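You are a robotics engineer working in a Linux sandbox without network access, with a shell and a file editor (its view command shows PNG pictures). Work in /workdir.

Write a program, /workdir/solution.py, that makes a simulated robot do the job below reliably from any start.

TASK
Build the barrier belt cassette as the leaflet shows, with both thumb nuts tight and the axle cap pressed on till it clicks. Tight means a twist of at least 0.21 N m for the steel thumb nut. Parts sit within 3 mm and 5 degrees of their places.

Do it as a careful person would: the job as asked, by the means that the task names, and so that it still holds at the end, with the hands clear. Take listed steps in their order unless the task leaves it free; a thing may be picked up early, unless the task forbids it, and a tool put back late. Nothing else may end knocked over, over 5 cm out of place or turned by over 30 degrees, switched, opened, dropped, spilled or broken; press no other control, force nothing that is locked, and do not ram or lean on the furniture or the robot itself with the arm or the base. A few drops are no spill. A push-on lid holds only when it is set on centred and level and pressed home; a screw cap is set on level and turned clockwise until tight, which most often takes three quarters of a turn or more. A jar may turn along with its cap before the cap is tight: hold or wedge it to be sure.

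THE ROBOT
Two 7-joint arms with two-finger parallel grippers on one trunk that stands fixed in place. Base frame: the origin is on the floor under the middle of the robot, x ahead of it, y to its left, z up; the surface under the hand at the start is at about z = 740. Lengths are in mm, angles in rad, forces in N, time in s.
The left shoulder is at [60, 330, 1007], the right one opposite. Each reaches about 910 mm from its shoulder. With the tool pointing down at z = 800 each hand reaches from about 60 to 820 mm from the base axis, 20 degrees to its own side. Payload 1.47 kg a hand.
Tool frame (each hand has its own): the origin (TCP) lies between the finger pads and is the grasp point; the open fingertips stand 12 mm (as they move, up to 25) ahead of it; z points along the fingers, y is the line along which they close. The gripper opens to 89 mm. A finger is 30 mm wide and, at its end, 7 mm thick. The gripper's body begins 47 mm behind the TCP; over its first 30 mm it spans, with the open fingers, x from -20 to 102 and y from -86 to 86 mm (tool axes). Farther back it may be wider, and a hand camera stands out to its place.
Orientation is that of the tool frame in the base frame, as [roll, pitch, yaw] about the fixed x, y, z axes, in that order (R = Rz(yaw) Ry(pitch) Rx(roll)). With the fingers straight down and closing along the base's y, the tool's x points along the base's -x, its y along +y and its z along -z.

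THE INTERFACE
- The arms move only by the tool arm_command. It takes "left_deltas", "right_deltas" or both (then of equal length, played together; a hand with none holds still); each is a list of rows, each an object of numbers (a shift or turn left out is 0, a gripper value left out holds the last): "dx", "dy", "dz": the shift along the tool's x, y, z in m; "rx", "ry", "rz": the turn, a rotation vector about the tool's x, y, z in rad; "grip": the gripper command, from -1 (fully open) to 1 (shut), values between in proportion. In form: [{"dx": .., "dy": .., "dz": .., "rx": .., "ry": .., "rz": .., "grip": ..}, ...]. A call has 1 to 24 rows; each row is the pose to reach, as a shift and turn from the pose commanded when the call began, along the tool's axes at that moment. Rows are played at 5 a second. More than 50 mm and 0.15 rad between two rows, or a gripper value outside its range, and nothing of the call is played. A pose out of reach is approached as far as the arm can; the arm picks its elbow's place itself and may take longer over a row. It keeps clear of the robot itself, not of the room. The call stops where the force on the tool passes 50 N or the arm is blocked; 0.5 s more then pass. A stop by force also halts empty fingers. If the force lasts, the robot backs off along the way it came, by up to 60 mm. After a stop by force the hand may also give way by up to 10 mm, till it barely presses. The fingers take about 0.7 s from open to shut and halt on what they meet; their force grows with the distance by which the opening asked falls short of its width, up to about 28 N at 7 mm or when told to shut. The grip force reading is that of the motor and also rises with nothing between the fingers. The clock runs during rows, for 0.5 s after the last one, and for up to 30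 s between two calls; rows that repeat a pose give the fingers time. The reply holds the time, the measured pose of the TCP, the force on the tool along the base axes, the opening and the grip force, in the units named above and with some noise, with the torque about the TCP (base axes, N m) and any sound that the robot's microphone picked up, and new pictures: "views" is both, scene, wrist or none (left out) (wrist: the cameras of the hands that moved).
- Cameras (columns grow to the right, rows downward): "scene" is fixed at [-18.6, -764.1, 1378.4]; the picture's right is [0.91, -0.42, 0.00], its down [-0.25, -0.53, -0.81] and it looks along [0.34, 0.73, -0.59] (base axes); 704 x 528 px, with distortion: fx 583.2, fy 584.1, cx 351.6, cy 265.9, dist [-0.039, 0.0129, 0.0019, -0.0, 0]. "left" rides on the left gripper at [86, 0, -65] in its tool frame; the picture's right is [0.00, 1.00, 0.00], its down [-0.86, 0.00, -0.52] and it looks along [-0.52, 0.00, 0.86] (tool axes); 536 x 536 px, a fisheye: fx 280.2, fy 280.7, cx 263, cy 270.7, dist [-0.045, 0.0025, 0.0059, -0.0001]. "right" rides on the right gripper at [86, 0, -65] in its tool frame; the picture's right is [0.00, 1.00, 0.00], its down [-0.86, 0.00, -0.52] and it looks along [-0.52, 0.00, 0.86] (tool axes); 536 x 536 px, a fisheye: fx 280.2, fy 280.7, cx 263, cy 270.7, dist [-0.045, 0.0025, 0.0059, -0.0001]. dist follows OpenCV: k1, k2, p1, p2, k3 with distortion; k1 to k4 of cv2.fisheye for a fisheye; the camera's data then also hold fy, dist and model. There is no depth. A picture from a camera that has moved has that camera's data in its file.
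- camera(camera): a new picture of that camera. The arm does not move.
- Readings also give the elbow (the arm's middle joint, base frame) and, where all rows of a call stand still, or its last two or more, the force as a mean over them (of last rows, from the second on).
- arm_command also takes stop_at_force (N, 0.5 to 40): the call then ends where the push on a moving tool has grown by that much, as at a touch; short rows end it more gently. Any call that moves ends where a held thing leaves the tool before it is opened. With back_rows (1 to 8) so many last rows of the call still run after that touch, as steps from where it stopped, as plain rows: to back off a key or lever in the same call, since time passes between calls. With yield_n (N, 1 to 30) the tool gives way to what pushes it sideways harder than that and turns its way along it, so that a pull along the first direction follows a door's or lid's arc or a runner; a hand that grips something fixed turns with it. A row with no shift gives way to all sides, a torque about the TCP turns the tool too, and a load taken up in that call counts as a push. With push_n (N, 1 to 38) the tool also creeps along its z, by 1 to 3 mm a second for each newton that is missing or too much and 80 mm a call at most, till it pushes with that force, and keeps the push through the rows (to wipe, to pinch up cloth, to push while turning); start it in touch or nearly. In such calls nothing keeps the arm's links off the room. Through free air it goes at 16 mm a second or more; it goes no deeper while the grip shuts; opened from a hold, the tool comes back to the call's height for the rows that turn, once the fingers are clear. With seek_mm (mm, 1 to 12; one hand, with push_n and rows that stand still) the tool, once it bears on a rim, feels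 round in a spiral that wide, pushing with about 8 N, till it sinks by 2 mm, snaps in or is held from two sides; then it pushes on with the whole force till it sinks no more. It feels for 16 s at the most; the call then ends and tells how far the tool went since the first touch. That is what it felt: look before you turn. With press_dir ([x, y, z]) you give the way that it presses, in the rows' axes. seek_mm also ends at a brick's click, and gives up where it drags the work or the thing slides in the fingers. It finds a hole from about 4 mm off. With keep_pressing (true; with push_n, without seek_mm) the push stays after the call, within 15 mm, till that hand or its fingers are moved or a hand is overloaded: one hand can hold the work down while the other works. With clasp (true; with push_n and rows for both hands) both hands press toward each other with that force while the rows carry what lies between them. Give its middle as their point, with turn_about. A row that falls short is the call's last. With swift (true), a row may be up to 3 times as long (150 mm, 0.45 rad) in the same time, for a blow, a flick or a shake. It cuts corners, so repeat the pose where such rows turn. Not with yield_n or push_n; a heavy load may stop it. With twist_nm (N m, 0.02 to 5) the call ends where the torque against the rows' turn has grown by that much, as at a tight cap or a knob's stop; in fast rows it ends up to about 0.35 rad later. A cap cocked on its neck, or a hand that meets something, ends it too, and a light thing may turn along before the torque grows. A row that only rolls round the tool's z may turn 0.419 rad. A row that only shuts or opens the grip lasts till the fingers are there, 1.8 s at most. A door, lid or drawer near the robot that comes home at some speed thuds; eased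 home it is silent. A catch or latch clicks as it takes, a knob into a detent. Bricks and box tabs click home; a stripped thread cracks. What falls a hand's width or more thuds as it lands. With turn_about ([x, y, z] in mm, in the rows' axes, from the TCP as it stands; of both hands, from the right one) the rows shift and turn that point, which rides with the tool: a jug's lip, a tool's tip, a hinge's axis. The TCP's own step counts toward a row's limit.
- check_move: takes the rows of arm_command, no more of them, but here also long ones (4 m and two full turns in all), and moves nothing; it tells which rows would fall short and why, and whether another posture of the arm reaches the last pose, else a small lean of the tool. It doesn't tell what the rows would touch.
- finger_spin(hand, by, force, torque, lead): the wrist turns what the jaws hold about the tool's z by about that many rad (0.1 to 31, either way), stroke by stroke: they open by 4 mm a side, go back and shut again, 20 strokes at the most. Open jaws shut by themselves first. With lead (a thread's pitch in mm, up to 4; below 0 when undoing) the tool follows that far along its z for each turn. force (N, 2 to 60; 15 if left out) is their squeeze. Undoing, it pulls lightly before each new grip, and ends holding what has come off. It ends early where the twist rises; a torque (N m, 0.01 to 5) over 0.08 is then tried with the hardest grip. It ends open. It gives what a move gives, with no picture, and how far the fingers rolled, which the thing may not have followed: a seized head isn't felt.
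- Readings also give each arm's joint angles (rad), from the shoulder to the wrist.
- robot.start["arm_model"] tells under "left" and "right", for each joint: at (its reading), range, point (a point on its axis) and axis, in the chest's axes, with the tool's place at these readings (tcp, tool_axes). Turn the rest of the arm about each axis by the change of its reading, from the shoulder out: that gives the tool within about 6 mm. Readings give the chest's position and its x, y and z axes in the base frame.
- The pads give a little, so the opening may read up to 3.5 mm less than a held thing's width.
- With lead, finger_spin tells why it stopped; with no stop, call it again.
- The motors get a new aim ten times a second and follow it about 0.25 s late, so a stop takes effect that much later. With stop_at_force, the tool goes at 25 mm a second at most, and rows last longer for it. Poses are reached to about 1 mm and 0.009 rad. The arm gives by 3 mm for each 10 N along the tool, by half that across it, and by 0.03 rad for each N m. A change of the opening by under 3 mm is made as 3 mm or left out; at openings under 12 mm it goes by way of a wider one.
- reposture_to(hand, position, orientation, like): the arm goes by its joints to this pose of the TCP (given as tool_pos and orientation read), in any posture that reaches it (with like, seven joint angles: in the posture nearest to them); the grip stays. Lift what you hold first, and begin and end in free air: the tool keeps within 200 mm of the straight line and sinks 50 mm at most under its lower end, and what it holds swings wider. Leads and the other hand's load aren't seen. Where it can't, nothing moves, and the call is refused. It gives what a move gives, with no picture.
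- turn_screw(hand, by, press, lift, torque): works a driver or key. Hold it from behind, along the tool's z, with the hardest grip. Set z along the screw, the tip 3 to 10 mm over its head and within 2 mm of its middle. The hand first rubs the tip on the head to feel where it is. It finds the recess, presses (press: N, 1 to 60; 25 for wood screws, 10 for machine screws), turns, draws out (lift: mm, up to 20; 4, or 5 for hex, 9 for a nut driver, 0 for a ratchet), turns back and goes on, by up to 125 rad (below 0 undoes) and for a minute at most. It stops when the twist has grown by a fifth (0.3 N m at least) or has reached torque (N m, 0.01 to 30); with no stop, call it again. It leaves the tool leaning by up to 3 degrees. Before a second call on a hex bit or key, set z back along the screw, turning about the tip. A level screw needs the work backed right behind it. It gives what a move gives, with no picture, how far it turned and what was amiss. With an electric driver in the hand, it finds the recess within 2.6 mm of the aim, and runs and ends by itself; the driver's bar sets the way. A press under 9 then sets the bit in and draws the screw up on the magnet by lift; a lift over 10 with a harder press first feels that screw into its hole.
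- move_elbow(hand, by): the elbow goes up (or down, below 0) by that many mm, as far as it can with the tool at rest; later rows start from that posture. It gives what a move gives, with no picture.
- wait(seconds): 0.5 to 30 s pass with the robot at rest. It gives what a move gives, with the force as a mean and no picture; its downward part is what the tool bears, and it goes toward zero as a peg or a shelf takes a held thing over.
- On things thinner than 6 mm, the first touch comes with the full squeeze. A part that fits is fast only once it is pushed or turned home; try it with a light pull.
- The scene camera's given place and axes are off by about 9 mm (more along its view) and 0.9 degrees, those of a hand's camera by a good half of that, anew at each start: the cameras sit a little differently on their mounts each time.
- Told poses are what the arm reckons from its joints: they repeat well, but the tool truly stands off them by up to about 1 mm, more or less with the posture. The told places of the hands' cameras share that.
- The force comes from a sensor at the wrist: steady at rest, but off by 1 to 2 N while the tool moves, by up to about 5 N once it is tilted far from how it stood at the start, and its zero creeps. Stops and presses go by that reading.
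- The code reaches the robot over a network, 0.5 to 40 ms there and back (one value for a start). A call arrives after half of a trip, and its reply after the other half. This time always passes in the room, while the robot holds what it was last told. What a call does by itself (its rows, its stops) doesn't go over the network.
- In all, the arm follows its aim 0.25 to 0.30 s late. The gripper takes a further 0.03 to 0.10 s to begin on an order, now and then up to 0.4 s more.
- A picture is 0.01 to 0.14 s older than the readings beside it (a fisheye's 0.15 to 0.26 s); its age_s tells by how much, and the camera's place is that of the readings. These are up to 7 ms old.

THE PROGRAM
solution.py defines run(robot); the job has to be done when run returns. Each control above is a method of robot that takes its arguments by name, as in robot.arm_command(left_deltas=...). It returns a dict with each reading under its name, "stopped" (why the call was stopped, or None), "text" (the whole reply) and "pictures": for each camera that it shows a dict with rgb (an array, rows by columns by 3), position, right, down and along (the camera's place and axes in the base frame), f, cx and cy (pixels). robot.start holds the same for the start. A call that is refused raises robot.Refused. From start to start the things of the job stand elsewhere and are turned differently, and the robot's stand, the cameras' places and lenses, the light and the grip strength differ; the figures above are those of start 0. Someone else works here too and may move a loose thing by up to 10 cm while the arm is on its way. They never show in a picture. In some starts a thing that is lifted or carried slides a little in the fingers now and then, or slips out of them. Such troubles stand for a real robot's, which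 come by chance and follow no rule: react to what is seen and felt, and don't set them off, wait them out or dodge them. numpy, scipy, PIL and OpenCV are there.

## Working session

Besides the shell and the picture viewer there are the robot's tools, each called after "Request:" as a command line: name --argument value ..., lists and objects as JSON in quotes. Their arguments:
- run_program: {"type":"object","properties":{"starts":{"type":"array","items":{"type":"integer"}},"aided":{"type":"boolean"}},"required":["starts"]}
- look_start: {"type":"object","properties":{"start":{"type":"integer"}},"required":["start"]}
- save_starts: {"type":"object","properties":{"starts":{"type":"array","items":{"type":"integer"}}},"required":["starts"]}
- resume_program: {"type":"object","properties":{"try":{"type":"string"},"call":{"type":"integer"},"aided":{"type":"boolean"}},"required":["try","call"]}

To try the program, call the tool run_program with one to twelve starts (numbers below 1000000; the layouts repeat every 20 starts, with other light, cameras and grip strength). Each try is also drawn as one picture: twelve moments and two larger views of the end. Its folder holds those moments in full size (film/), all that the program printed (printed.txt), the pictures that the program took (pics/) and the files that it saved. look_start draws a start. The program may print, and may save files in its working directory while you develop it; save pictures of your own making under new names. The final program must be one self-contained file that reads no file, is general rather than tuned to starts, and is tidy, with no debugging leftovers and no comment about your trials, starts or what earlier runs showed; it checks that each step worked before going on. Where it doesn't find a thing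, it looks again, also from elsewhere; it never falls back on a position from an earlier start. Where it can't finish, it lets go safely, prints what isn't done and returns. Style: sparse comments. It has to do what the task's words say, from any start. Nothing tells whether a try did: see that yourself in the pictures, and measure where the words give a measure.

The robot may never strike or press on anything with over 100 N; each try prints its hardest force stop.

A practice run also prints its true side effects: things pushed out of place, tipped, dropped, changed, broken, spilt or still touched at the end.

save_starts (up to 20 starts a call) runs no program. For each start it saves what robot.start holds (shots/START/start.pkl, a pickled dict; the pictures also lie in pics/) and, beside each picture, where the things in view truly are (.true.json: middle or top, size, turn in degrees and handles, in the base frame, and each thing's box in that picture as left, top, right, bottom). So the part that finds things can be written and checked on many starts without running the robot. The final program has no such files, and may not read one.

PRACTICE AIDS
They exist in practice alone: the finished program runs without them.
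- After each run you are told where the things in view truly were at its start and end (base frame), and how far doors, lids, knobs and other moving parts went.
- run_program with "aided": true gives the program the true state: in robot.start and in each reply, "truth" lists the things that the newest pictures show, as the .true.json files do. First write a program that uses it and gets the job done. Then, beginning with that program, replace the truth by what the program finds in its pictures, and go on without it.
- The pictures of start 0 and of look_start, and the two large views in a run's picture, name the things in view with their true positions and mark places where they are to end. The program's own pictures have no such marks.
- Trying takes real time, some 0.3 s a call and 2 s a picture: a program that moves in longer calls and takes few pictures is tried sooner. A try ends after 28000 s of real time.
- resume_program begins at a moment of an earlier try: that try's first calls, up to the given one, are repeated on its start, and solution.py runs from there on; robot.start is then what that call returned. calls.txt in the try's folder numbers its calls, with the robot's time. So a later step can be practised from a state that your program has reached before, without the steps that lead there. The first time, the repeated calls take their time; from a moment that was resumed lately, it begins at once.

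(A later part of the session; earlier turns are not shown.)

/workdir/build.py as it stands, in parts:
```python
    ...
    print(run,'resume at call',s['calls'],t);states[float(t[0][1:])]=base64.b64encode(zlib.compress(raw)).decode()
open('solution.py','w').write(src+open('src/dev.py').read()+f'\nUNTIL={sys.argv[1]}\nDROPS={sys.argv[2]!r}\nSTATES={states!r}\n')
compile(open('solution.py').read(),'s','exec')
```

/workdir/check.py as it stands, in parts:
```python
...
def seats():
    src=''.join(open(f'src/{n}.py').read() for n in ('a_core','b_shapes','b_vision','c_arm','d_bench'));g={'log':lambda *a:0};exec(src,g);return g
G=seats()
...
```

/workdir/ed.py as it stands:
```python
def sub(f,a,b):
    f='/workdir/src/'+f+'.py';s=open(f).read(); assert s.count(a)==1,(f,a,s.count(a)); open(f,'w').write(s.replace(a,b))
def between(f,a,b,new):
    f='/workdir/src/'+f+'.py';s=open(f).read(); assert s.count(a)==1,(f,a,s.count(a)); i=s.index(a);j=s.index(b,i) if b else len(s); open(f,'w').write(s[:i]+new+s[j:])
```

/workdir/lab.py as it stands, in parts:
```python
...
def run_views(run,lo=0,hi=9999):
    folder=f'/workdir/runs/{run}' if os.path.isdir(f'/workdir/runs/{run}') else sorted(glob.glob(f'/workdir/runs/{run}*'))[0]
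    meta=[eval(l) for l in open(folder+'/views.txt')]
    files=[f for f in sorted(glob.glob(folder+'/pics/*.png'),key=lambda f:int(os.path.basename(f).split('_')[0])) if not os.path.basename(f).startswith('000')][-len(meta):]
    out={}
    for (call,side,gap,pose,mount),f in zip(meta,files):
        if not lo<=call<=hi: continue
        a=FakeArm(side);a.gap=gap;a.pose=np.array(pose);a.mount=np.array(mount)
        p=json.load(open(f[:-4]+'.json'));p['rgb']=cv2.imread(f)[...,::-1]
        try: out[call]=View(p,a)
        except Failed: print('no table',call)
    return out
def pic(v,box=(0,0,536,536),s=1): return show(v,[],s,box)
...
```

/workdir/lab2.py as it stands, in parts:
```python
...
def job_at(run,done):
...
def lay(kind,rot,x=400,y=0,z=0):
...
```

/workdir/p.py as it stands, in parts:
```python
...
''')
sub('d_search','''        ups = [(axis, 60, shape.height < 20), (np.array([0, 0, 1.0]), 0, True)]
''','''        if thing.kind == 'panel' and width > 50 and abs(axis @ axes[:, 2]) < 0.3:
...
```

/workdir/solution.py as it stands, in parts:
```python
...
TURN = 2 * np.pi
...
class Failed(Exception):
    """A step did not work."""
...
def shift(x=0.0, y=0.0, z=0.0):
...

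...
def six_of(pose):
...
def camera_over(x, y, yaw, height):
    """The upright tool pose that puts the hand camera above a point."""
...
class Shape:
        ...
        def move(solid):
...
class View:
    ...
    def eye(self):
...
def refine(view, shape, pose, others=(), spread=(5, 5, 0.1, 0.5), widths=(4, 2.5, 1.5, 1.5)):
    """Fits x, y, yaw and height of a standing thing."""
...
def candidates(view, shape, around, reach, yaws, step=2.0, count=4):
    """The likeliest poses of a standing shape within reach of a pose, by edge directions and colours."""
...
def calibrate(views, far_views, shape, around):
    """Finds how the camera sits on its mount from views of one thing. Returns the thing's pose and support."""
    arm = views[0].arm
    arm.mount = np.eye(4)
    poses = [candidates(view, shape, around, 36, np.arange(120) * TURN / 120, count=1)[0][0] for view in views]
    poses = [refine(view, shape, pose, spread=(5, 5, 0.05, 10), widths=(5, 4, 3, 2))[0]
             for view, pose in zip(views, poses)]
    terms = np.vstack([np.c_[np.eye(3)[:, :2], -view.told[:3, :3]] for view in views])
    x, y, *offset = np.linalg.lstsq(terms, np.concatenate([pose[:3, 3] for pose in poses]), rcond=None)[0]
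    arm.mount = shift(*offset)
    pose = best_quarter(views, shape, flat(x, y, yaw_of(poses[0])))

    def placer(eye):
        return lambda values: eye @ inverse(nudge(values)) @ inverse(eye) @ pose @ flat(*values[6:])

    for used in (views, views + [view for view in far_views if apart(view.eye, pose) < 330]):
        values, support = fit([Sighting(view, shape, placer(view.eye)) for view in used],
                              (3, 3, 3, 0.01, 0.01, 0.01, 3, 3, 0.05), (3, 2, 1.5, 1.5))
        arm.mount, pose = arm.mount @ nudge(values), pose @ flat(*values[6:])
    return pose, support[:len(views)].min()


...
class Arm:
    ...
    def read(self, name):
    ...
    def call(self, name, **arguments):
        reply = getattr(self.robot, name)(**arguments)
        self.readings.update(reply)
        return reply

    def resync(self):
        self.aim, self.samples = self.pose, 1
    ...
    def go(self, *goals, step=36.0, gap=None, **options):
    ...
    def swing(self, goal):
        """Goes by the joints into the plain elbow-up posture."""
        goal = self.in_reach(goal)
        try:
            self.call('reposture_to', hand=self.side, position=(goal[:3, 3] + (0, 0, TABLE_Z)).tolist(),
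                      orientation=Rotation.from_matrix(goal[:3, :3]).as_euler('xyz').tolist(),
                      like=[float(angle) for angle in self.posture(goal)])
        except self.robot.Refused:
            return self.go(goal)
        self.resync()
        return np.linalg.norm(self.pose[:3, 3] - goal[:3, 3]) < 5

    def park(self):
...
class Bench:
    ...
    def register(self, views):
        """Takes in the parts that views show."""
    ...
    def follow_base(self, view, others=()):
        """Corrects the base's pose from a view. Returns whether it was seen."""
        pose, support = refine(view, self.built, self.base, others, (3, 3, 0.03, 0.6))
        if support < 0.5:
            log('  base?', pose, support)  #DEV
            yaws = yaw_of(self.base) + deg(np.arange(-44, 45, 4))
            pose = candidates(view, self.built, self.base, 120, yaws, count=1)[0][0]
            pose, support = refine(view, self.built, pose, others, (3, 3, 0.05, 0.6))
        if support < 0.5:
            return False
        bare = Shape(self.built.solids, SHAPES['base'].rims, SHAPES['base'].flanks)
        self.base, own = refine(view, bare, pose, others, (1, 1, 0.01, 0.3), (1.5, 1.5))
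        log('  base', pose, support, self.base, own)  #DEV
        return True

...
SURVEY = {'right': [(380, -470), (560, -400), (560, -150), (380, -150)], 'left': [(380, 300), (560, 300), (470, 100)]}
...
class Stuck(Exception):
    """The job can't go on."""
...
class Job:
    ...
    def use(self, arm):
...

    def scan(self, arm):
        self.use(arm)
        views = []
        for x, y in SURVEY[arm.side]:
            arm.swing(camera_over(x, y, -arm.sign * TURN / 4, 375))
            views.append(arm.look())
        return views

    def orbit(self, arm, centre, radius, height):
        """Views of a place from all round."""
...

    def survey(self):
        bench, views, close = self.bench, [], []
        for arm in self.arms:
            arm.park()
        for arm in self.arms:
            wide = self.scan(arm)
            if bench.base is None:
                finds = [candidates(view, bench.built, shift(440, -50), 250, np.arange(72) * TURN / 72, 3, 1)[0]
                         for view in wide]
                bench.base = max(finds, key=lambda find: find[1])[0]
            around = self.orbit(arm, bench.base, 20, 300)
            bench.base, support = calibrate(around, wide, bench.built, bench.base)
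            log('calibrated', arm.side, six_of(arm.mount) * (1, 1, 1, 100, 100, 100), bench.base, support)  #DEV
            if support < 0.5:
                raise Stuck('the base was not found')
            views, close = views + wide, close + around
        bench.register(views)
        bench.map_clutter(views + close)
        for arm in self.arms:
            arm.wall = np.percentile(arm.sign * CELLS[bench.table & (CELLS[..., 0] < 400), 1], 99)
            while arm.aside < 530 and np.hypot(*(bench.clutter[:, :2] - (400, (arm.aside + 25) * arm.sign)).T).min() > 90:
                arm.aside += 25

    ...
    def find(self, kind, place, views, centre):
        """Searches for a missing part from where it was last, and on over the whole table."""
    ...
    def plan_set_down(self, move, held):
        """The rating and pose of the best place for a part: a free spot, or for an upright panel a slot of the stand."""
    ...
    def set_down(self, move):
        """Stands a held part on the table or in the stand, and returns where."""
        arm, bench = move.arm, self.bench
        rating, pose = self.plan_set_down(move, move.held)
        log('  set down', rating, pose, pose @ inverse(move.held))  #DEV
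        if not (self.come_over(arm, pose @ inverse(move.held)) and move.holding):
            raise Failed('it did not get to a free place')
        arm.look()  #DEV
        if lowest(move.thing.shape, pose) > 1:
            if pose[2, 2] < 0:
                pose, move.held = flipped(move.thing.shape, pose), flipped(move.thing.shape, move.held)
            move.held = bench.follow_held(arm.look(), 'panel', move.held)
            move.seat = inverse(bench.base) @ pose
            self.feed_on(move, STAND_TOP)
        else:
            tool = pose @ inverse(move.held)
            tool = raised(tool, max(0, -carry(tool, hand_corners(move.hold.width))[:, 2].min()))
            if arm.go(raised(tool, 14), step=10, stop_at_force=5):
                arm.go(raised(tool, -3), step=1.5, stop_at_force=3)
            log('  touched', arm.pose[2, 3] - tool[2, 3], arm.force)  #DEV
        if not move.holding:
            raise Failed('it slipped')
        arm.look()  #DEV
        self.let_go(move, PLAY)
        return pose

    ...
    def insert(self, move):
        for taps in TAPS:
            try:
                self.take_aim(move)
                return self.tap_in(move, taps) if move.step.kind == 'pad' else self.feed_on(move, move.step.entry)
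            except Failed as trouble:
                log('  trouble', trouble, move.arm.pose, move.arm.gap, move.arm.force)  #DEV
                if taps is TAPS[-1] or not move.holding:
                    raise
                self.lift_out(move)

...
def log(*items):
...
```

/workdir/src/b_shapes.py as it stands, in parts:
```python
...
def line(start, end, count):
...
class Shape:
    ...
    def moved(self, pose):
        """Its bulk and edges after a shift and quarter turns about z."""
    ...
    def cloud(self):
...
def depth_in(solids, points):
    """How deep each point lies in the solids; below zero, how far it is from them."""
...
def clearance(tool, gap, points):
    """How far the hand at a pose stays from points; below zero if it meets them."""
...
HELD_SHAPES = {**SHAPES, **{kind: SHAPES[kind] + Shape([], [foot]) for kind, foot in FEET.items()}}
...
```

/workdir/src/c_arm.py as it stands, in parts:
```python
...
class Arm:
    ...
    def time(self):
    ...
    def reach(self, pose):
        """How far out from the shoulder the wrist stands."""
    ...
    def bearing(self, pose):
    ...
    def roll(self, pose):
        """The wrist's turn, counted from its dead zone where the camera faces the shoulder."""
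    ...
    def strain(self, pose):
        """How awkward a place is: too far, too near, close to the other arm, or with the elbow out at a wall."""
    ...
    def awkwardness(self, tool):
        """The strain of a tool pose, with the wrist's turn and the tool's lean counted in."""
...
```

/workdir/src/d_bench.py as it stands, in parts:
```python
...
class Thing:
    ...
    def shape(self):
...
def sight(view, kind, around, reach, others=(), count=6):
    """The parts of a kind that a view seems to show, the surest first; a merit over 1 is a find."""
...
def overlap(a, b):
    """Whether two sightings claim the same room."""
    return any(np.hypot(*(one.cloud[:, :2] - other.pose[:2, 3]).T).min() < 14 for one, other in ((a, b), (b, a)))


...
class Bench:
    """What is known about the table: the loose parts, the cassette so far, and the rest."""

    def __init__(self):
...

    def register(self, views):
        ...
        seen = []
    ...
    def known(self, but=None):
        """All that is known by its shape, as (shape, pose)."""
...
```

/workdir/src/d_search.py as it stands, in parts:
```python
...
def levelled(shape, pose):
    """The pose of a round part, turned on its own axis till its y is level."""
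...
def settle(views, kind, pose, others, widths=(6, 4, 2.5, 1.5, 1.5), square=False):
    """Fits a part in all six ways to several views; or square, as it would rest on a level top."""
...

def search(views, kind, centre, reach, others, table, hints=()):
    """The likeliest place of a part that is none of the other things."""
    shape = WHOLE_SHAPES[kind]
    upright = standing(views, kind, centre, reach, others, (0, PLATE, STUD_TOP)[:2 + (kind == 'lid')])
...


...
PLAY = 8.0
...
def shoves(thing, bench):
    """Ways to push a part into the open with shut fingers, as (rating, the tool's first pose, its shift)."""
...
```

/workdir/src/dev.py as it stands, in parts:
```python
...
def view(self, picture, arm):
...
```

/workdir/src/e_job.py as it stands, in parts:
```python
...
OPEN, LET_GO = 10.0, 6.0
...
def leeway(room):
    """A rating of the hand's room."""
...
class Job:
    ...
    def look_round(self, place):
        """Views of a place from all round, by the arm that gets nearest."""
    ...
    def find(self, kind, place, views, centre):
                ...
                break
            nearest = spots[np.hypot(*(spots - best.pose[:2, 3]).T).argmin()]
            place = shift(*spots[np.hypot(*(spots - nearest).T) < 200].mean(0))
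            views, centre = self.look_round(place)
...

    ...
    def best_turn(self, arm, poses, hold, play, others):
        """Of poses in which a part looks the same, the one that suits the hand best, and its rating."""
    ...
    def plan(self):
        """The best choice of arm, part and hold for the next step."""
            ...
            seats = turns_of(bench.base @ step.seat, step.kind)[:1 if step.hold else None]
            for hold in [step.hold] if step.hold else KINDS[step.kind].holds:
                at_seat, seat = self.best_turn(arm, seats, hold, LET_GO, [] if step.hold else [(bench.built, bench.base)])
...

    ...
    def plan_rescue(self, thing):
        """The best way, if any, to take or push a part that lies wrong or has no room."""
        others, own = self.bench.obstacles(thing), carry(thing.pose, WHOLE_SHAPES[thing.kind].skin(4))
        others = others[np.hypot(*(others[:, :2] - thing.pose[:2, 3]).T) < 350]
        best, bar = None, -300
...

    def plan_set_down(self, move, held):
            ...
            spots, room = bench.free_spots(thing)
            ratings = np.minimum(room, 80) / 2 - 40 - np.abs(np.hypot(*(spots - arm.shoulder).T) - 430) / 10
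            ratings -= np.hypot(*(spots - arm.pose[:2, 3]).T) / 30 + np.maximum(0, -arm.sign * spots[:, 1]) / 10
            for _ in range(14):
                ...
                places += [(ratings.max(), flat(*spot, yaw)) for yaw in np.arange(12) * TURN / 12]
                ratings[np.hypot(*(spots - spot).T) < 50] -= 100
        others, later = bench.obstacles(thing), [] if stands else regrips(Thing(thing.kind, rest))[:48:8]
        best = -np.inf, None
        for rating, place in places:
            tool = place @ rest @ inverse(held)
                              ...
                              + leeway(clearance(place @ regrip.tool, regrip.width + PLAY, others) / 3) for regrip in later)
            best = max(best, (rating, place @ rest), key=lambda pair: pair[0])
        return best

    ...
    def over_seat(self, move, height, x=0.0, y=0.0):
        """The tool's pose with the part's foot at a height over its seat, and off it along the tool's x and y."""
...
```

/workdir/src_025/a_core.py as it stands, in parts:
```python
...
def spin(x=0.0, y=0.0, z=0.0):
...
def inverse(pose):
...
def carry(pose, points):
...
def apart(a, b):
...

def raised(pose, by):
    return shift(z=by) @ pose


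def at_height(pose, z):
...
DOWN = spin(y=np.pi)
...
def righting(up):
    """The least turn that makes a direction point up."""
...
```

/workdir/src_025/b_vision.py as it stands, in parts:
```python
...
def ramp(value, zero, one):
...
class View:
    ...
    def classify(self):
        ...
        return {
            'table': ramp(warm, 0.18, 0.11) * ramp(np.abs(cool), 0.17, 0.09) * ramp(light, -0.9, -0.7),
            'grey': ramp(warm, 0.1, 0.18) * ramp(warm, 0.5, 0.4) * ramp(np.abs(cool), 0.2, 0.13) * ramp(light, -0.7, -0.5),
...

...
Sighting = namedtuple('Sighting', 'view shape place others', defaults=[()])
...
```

```bash
cd /workdir && python3 - <<'E'
from ed import *
sub('e_job',"""    def scan(self, arm):
        self.use(arm)
        views = []
        for x, y in SURVEY[arm.side]:
            arm.swing(camera_over(x, y, -arm.sign * TURN / 4, 375))
""","""    def scan(self, arm, inward):
        self.use(arm)
        views = []
        for x, y in SURVEY[arm.side]:
            arm.swing(camera_over(x, y - arm.sign * inward, -arm.sign * TURN / 4, 375))
""")
between('e_job',"    def survey(self):","        bench.register(views)",'''    def find_base(self, arm):
        """Finds the base, and from it how an arm's camera sits. Returns the wide views and the close ones."""
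        bench, yaws = self.bench, np.arange(72) * TURN / 72
        for inward in (0, 80):
            arm.mount = np.eye(4)
            wide = self.scan(arm, inward)
            if bench.base is None or inward:
                finds = [candidates(view, bench.built, shift(440, -50), 250, yaws, 3, 1)[0] for view in wide]
                bench.base = max(finds, key=lambda find: find[1])[0]
            close = self.orbit(arm, bench.base, 20, 300)
            bench.base, support = calibrate(close, wide, bench.built, bench.base)
            log('calibrated', arm.side, six_of(arm.mount) * (1, 1, 1, 100, 100, 100), bench.base, support)  #DEV
            if support > 0.5:
                return wide, close
        raise Stuck('the base was not found')

    def survey(self):
        bench, views, close = self.bench, [], []
        for arm in self.arms:
            arm.park()
        for arm in self.arms:
            wide, around = self.find_base(arm)
            views, close = views + wide, close + around
''')
sub('b_vision',"""    arm = views[0].arm
    arm.mount = np.eye(4)
""","""    arm = views[0].arm
""")
sub('c_arm',"""        reply = getattr(self.robot, name)(**arguments)
        self.readings""","""        try:
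            reply = getattr(self.robot, name)(**arguments)
        except self.robot.Refused as refusal:
            raise Failed(f'the robot refused {name}') from refusal
        self.readings""")
sub('c_arm',"""        except self.robot.Refused:
            return self.go(goal)""","""        except Failed:
            return self.go(goal)""")
sub('d_bench',"""        self.base, own = refine(view, bare, pose, others, (1, 1, 0.01, 0.3), (1.5, 1.5))
        log('  base', pose, support, self.base, own)  #DEV""","""        self.base = refine(view, bare, pose, others, (1, 1, 0.01, 0.3), (1.5, 1.5))[0]
        log('  base', pose, support, self.base)  #DEV""")
sub('e_job',"""        rating, pose = self.plan_set_down(move, move.held)
        log('  set down', rating, pose,""","""        pose = self.plan_set_down(move, move.held)[1]
        log('  set down', pose,""")
E
cat > final.py <<'E'
import ast,sys,re,collections
src=''.join(open(f'src/{n}.py').read() for n in ('a_core','b_shapes','b_vision','c_arm','d_bench','d_search','e_job'))
src=''.join(l for l in src.splitlines(True) if not l.rstrip().endswith('#DEV'))
src=src.replace("except Failed as trouble:\n","except Failed:\n")
tree=ast.parse(src);open(sys.argv[1] if len(sys.argv)>1 else 'solution.py','w').write(src)
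# unused names
words=collections.Counter(re.findall(r'[A-Za-z_]\w*',src))
for n in ast.walk(tree):
    if isinstance(n,(ast.FunctionDef,ast.ClassDef)) and words[n.name]<2 and n.name not in('run','__add__'): print('unused',n.name)
    if isinstance(n,ast.FunctionDef):
        st={x.id for x in ast.walk(n) if isinstance(x,ast.Name) and isinstance(x.ctx,ast.Store)}|{a.arg for a in n.args.args}
        ld={x.id for x in ast.walk(n) if isinstance(x,ast.Name) and isinstance(x.ctx,ast.Load)}
        if st-ld-{'_','self'}: print('unused in',n.name,st-ld-{'_','self'})
for n in tree.body:
    for x in ast.walk(n) if isinstance(n,(ast.Assign,ast.Import,ast.ImportFrom)) else []:
        name=x.id if isinstance(x,ast.Name) and isinstance(x.ctx,ast.Store) else (x.asname or x.name) if isinstance(x,ast.alias) else None
        if name and words[name]<2: print('unused',name)
L=src.split('\n');print(len(L),'lines; over 120:',sum(len(l)>120 for l in L),'max',max(map(len,L)),'log' in re.findall(r'\blog(?=\()(?<!np\.log)',src))
E
python3 final.py /tmp/final_try.py; awk 'length>120{print FILENAME":"FNR": "length}' src/[a-e]_*.py | head -0; awk 'length>120{print FNR": "$0}' /tmp/final_try.py
```

```text
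1869 lines; over 120: 28 max 134 False
86:     return spin(*axis * np.arccos(np.clip(up[2], -1, 1)) / np.linalg.norm(axis)) if axis.any() else DOWN if up[2] < 0 else np.eye(4)
281:     shape.rims += [line((a * half_x, b * half_y, 0), (a * half_x, b * half_y, height), 3) for a in (-1, 1) for b in (-1, 1)]
385:             'grey': ramp(warm, 0.1, 0.18) * ramp(warm, 0.5, 0.4) * ramp(np.abs(cool), 0.2, 0.13) * ramp(light, -0.7, -0.5),
404:         return (np.abs(pixels - size / 2).max(-1) < size / 2 - 5) & (np.linalg.norm(pixels - size / 2, axis=-1) < 0.53 * size)
648:         return [-self.sign * self.bearing(pose), lean, 0, fold, 0, np.pi - lean - fold, self.sign * (self.roll(pose) - np.pi)]
890:         return [(thing.shape, thing.pose) for thing in self.things if thing is not but] + [(self.built, self.base)] + self.stands
906:         slots = [slot for slot in slots if all(apart(slot, other.pose) > 20 for other in self.things if other is not thing)]
926:         pose, support = max((refine(view, thing.shape, start, others, spread) for start in starts), key=lambda found: found[1])
961:         sightings = [Sighting(view, HELD_SHAPES[kind], lambda values: view.hand @ moved(values), [(self.built, self.base)])]
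1114:     rests = -8 < low and (low < 6 or any(depth_in(other.solids, carry(inverse(at), skin)).max() > -4 for other, at in others))
1115:     free = np.all([depth_in(other.solids, carry(inverse(at), carry(pose, core))) < 1.5 for other, at in hiding], 0).mean()
1124:     seen = [thing for view, level in product(views, levels) for thing in sight(view, kind, at_height(centre, level), reach, others, 3)
1125:             if thing.merit > 0.5 and all(apart(thing.pose, pose) > 12 for shape, pose in others if shape is thing.shape)]
1126:     return [(sum(other.merit > 0.8 and np.linalg.norm((other.pose - thing.pose)[:3, 3]) < 3.5 for other in seen), thing.pose)
1140:     finds = [settle(views, kind, levelled(shape, thing.pose) @ middle @ turn @ inverse(middle), others, (3, 2, 1.5, 1.5), square)
1155:     """For each place of the fingertip: the length of the patch of points that its pad covers, their share, their middle."""
1241:         return np.min([beyond.query(moved[:, :2])[0]] + [-depth_in(solids, carry(into, moved)) for solids, into in near], 0)
1346:             if not arm.strain(spot @ DOWN) and 270 < arm.reach(spot @ DOWN) < 590 and np.hypot(*(tall - spot[:2, 3]).T).min() > 145:
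1376:             while arm.aside < 530 and np.hypot(*(bench.clutter[:, :2] - (400, (arm.aside + 25) * arm.sign)).T).min() > 90:
1399:                 thing = search(self.look_round(thing.pose)[0], kind, thing.pose, 80, bench.known(), bench.table, [thing.pose])
1401:             spots = spots[np.minimum(np.hypot(*(spots - centre[:2, 3]).T), np.hypot(*(spots - place[:2, 3]).T) + 50) > 190]
1436:                 at_seat, seat = self.best_turn(arm, seats, hold, LET_GO, [] if step.hold else [(bench.built, bench.base)])
1475:                 rating += leeway(min(clearance(shift(*share * push) @ tool, 0, others) for share in np.linspace(0, 1, 8)))
1481:         """The rating and pose of the best place for a part: a free spot, or for an upright panel a slot of the stand."""
1504:                 rating += max(regrip.rating - later[0].rating - min(arm.awkwardness(place @ regrip.tool) for arm in self.arms)
1505:                               + leeway(clearance(place @ regrip.tool, regrip.width + PLAY, others) / 3) for regrip in later)
1719:         if free and not shallow and arm.go(self.over_seat(move, min(bottom + 8, entry - 7), x, y), step=5, stop_at_force=8):
1813:         """What to do next for a kind of part. A stray one that can't be gripped waits till its fellows are out of the way."""
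```

```bash
cd /workdir && cp -r src src_029 && python3 - <<'E'
from ed import *
import re
sub('a_core',"""def raised(pose, by):""","""def ranges(points, spot):
    \"\"\"How far points are from a spot, seen from above.\"\"\"
    return np.hypot(points[..., 0] - spot[0], points[..., 1] - spot[1])


def raised(pose, by):""")
sub('a_core',"""    return spin(*axis * np.arccos(np.clip(up[2], -1, 1)) / np.linalg.norm(axis)) if axis.any() else DOWN if up[2] < 0 else np.eye(4)""",
"""    axis = axis / np.linalg.norm(axis) if axis.any() else np.array([0, 1, 0])
    return spin(*axis * np.arccos(np.clip(up[2], -1, 1)))""")
sub('b_shapes',"""    shape.rims += [line((a * half_x, b * half_y, 0), (a * half_x, b * half_y, height), 3) for a in (-1, 1) for b in (-1, 1)]""",
"""    shape.rims += [line((x, y, 0), (x, y, height), 3) for x in (-half_x, half_x) for y in (-half_y, half_y)]""")
sub('b_vision',"""            'grey': ramp(warm, 0.1, 0.18) * ramp(warm, 0.5, 0.4) * ramp(np.abs(cool), 0.2, 0.13) * ramp(light, -0.7, -0.5),""",
"""            'grey': ramp(warm, 0.1, 0.18) * ramp(warm, 0.5, 0.4) * ramp(abs(cool), 0.2, 0.13) * ramp(light, -0.7, -0.5),""")
sub('b_vision',"ramp(np.abs(cool), 0.17","ramp(abs(cool), 0.17")
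sub('b_vision',"""        return (np.abs(pixels - size / 2).max(-1) < size / 2 - 5) & (np.linalg.norm(pixels - size / 2, axis=-1) < 0.53 * size)""",
"""        off = pixels - size / 2
        return (np.abs(off).max(-1) < size / 2 - 5) & (np.linalg.norm(off, axis=-1) < 0.53 * size)""")
sub('c_arm',"""        return [-self.sign * self.bearing(pose), lean, 0, fold, 0, np.pi - lean - fold, self.sign * (self.roll(pose) - np.pi)]""",
"""        turn, wrist = -self.sign * self.bearing(pose), self.sign * (self.roll(pose) - np.pi)
        return [turn, lean, 0, fold, 0, np.pi - lean - fold, wrist]""")
sub('d_bench',"""        return [(thing.shape, thing.pose) for thing in self.things if thing is not but] + [(self.built, self.base)] + self.stands""",
"""        loose = [(thing.shape, thing.pose) for thing in self.things if thing is not but]
        return loose + [(self.built, self.base)] + self.stands""")
sub('d_bench',"""        slots = [slot for slot in slots if all(apart(slot, other.pose) > 20 for other in self.things if other is not thing)]
""","""        taken = [other.pose for other in self.things if other is not thing]
        slots = [slot for slot in slots if all(apart(slot, pose) > 20 for pose in taken)]
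""")
sub('d_bench',"""        pose, support = max((refine(view, thing.shape, start, others, spread) for start in starts), key=lambda found: found[1])""",
"""        fits = [refine(view, thing.shape, start, others, spread) for start in starts]
        pose, support = max(fits, key=lambda found: found[1])""")
sub('d_bench',"""        sightings = [Sighting(view, HELD_SHAPES[kind], lambda values: view.hand @ moved(values), [(self.built, self.base)])]""",
"""        behind = [(self.built, self.base)]
        sightings = [Sighting(view, HELD_SHAPES[kind], lambda values: view.hand @ moved(values), behind)]""".replace('behind','cassette'))
sub('d_bench',"any(np.hypot(*(one.cloud[:, :2] - other.pose[:2, 3]).T).min() < 14","any(ranges(one.cloud, other.pose[:2, 3]).min() < 14")
sub('d_search',"""    rests = -8 < low and (low < 6 or any(depth_in(other.solids, carry(inverse(at), skin)).max() > -4 for other, at in others))
    free = np.all([depth_in(other.solids, carry(inverse(at), carry(pose, core))) < 1.5 for other, at in hiding], 0).mean()
""","""    touches = any(depth_in(other.solids, carry(inverse(at), skin)).max() > -4 for other, at in others)
    rests = -8 < low and (low < 6 or touches)
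    free = np.all([depth_in(other.solids, carry(inverse(at) @ pose, core)) < 1.5 for other, at in hiding], 0).mean()
""")
between('d_search',"    seen = [thing for view, level in product(views, levels)","\n\ndef search(","""    seen = [thing for view, level in product(views, levels)
            for thing in sight(view, kind, at_height(centre, level), reach, others, 3) if thing.merit > 0.5
            and all(apart(thing.pose, pose) > 12 for shape, pose in others if shape is thing.shape)]
    sure = [thing.pose for thing in seen if thing.merit > 0.8]
    return [(sum(np.linalg.norm((pose - thing.pose)[:3, 3]) < 3.5 for pose in sure), thing.pose)
            for thing in sorted(seen, key=lambda thing: -thing.merit)]
""")
sub('d_search',"""    finds = [settle(views, kind, levelled(shape, thing.pose) @ middle @ turn @ inverse(middle), others, (3, 2, 1.5, 1.5), square)
             for thing, turn, square in product(finds, turns, (False, True))]""",
"""    starts = [levelled(shape, thing.pose) @ middle @ turn @ inverse(middle) for thing, turn in product(finds, turns)]
    finds = [settle(views, kind, pose, others, (3, 2, 1.5, 1.5), square) for pose in starts for square in (False, True)]""")
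sub('d_search',"""For each place of the fingertip: the length of the patch of points that its pad covers, their share, their middle.""","""For each place of the fingertip: the length, share and middle of the patch of points that its pad covers.""")
sub('d_search',"""        return np.min([beyond.query(moved[:, :2])[0]] + [-depth_in(solids, carry(into, moved)) for solids, into in near], 0)""",
"""        to_things = [-depth_in(solids, carry(into, moved)) for solids, into in near]
        return np.min([beyond.query(moved[:, :2])[0], *to_things], 0)""")
sub('e_job',"""            if not arm.strain(spot @ DOWN) and 270 < arm.reach(spot @ DOWN) < 590 and np.hypot(*(tall - spot[:2, 3]).T).min() > 145:""",
"""            easy = not arm.strain(spot @ DOWN) and 270 < arm.reach(spot @ DOWN) < 590
            if easy and ranges(tall, spot[:2, 3]).min(initial=np.inf) > 145:""")
sub('e_job',"np.hypot(*(bench.clutter[:, :2] - (400, (arm.aside + 25) * arm.sign)).T).min() > 90","ranges(bench.clutter, (400, (arm.aside + 25) * arm.sign)).min() > 90")
sub('e_job',"""                thing = search(self.look_round(thing.pose)[0], kind, thing.pose, 80, bench.known(), bench.table, [thing.pose])""",
"""                closer = self.look_round(thing.pose)[0]
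                thing = search(closer, kind, thing.pose, 80, bench.known(), bench.table, [thing.pose])""")
sub('e_job',"np.minimum(np.hypot(*(spots - centre[:2, 3]).T), np.hypot(*(spots - place[:2, 3]).T) + 50)","np.minimum(ranges(spots, centre[:2, 3]), ranges(spots, place[:2, 3]) + 50)")
sub('e_job',"spots[np.hypot(*(spots - best.pose[:2, 3]).T).argmin()]","spots[ranges(spots, best.pose[:2, 3]).argmin()]")
sub('e_job',"spots[np.hypot(*(spots - nearest).T) < 200]","spots[ranges(spots, nearest) < 200]")
sub('e_job',"""                at_seat, seat = self.best_turn(arm, seats, hold, LET_GO, [] if step.hold else [(bench.built, bench.base)])""",
"""                at_seat, seat = self.best_turn(arm, seats, hold, LET_GO, cassette)""")
sub('e_job',"""            for hold in [step.hold] if step.hold else""","""            cassette = [] if step.hold else [(bench.built, bench.base)]
            for hold in [step.hold] if step.hold else""")
sub('e_job',"""                rating += leeway(min(clearance(shift(*share * push) @ tool, 0, others) for share in np.linspace(0, 1, 8)))""",
"""                rating += leeway(min(clearance(shift(*way) @ tool, 0, others) for way in np.linspace(0, push, 8)))""")
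sub('e_job',"others[np.hypot(*(others[:, :2] - thing.pose[:2, 3]).T) < 350]","others[ranges(others, thing.pose[:2, 3]) < 350]")
sub('e_job',"The rating and pose of the best place for a part: a free spot, or for an upright panel a slot of the stand.","The rating and pose of the best place for a part: a free spot, or a slot for an upright panel.")
sub('e_job',"np.abs(np.hypot(*(spots - arm.shoulder).T) - 430)","np.abs(ranges(spots, arm.shoulder) - 430)")
sub('e_job',"np.hypot(*(spots - arm.pose[:2, 3]).T) / 30","ranges(spots, arm.pose[:2, 3]) / 30")
sub('e_job',"ratings[np.hypot(*(spots - spot).T) < 50]","ratings[ranges(spots, spot) < 50]")
between('e_job',"        best = -np.inf, None\n","            best = max(best, (rating, place @ rest)","""
        def ease(tool, width, arms):
            return leeway(clearance(tool, width + PLAY, others) / 3) - min(arm.awkwardness(tool) for arm in arms)

        best = -np.inf, None
        for rating, place in places:
            tool = place @ rest @ inverse(held)
            if rating - arm.awkwardness(tool) <= best[0]:
                continue
            rating += ease(tool, move.hold.width, [arm])
            if rating > best[0] and later:
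                rating += max(regrip.rating - later[0].rating + ease(place @ regrip.tool, regrip.width, self.arms)
                              for regrip in later)
""")
sub('e_job',"""        if free and not shallow and arm.go(self.over_seat(move, min(bottom + 8, entry - 7), x, y), step=5, stop_at_force=8):""",
"""        nearly = self.over_seat(move, min(bottom + 8, entry - 7), x, y)
        if free and not shallow and arm.go(nearly, step=5, stop_at_force=8):""")
sub('e_job',"What to do next for a kind of part. A stray one that can't be gripped waits till its fellows are out of the way.","What to do next for a kind of part. A stray one that can't be gripped waits till its fellows are fitted.")
E
python3 final.py /tmp/final_try.py; awk 'length>120{print FNR": "$0}' /tmp/final_try.py; python3 - <<'E'
from lab2 import *
import lab
lab.log=lambda *a:0
job=job_at('029_start43',13);m=job.plan();print(m.arm.side,m.thing.pose[:3,3])
for kind,rot in (('panel',spin(x=np.pi/2)),('nut',DOWN),('pillar',spin(x=np.pi/2))):
    t=lay(kind,rot,400,-150);t0=time.time();m=job.plan_rescue(t);print(kind,m.arm.side,m.rest is None,time.time()-t0)
    if m.rest is not None: print(job.plan_set_down(m,inverse(m.hold.tool)))
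    print(len(list(shoves(t,job.bench))))
print(righting(np.array([0,0,-1.])).round(2),righting(np.array([0,0,1.])).round(2))
vs=list(run_views('029_start43',550,567).values())[-4:]
print(search(vs,'panel',shift(480,-10),230,job.bench.known(),job.bench.table))
E
```

```text
1893 lines; over 120: 0 max 120 False
right [ 555.37 -249.77   12.  ]
panel right True 0.20606517791748047
0
nut right False 1.1847472190856934
(np.float64(-2.0949291414411553), array([[  0.68,  -0.68,   0.26, 377.85],
       [  0.18,  -0.18,  -0.97, -31.98],
       [  0.71,   0.71,   0.  ,  14.23],
       [  0.  ,   0.  ,   0.  ,   1.  ]]))
0
pillar right False 0.23228907585144043
(np.float64(-1.6300212052458396), array([[  1.,   0.,   0., 360.],
       [  0.,   1.,   0., -20.],
       [  0.,   0.,   1.,   0.],
       [  0.,   0.,   0.,   1.]]))
0
[[-1.  0.  0.  0.]
 [ 0.  1.  0.  0.]
 [-0.  0. -1.  0.]
 [ 0.  0.  0.  1.]] [[1. 0. 0. 0.]
 [0. 1. 0. 0.]
 [0. 0. 1. 0.]
 [0. 0. 0. 1.]]
Thing(kind='panel', pose=array([[  1.  ,   0.07,   0.03, 500.16],
       [ -0.08,   0.93,   0.35, -61.58],
       [  0.  ,  -0.35,   0.94,   0.72],
       [  0.  ,   0.  ,   0.  ,   1.  ]]), merit=np.float64(0.7251121779534079))
```

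```bash
cd /workdir && python3 final.py && cp solution.py final_v1.py
```

```text
1893 lines; over 120: 0 max 120 False
```

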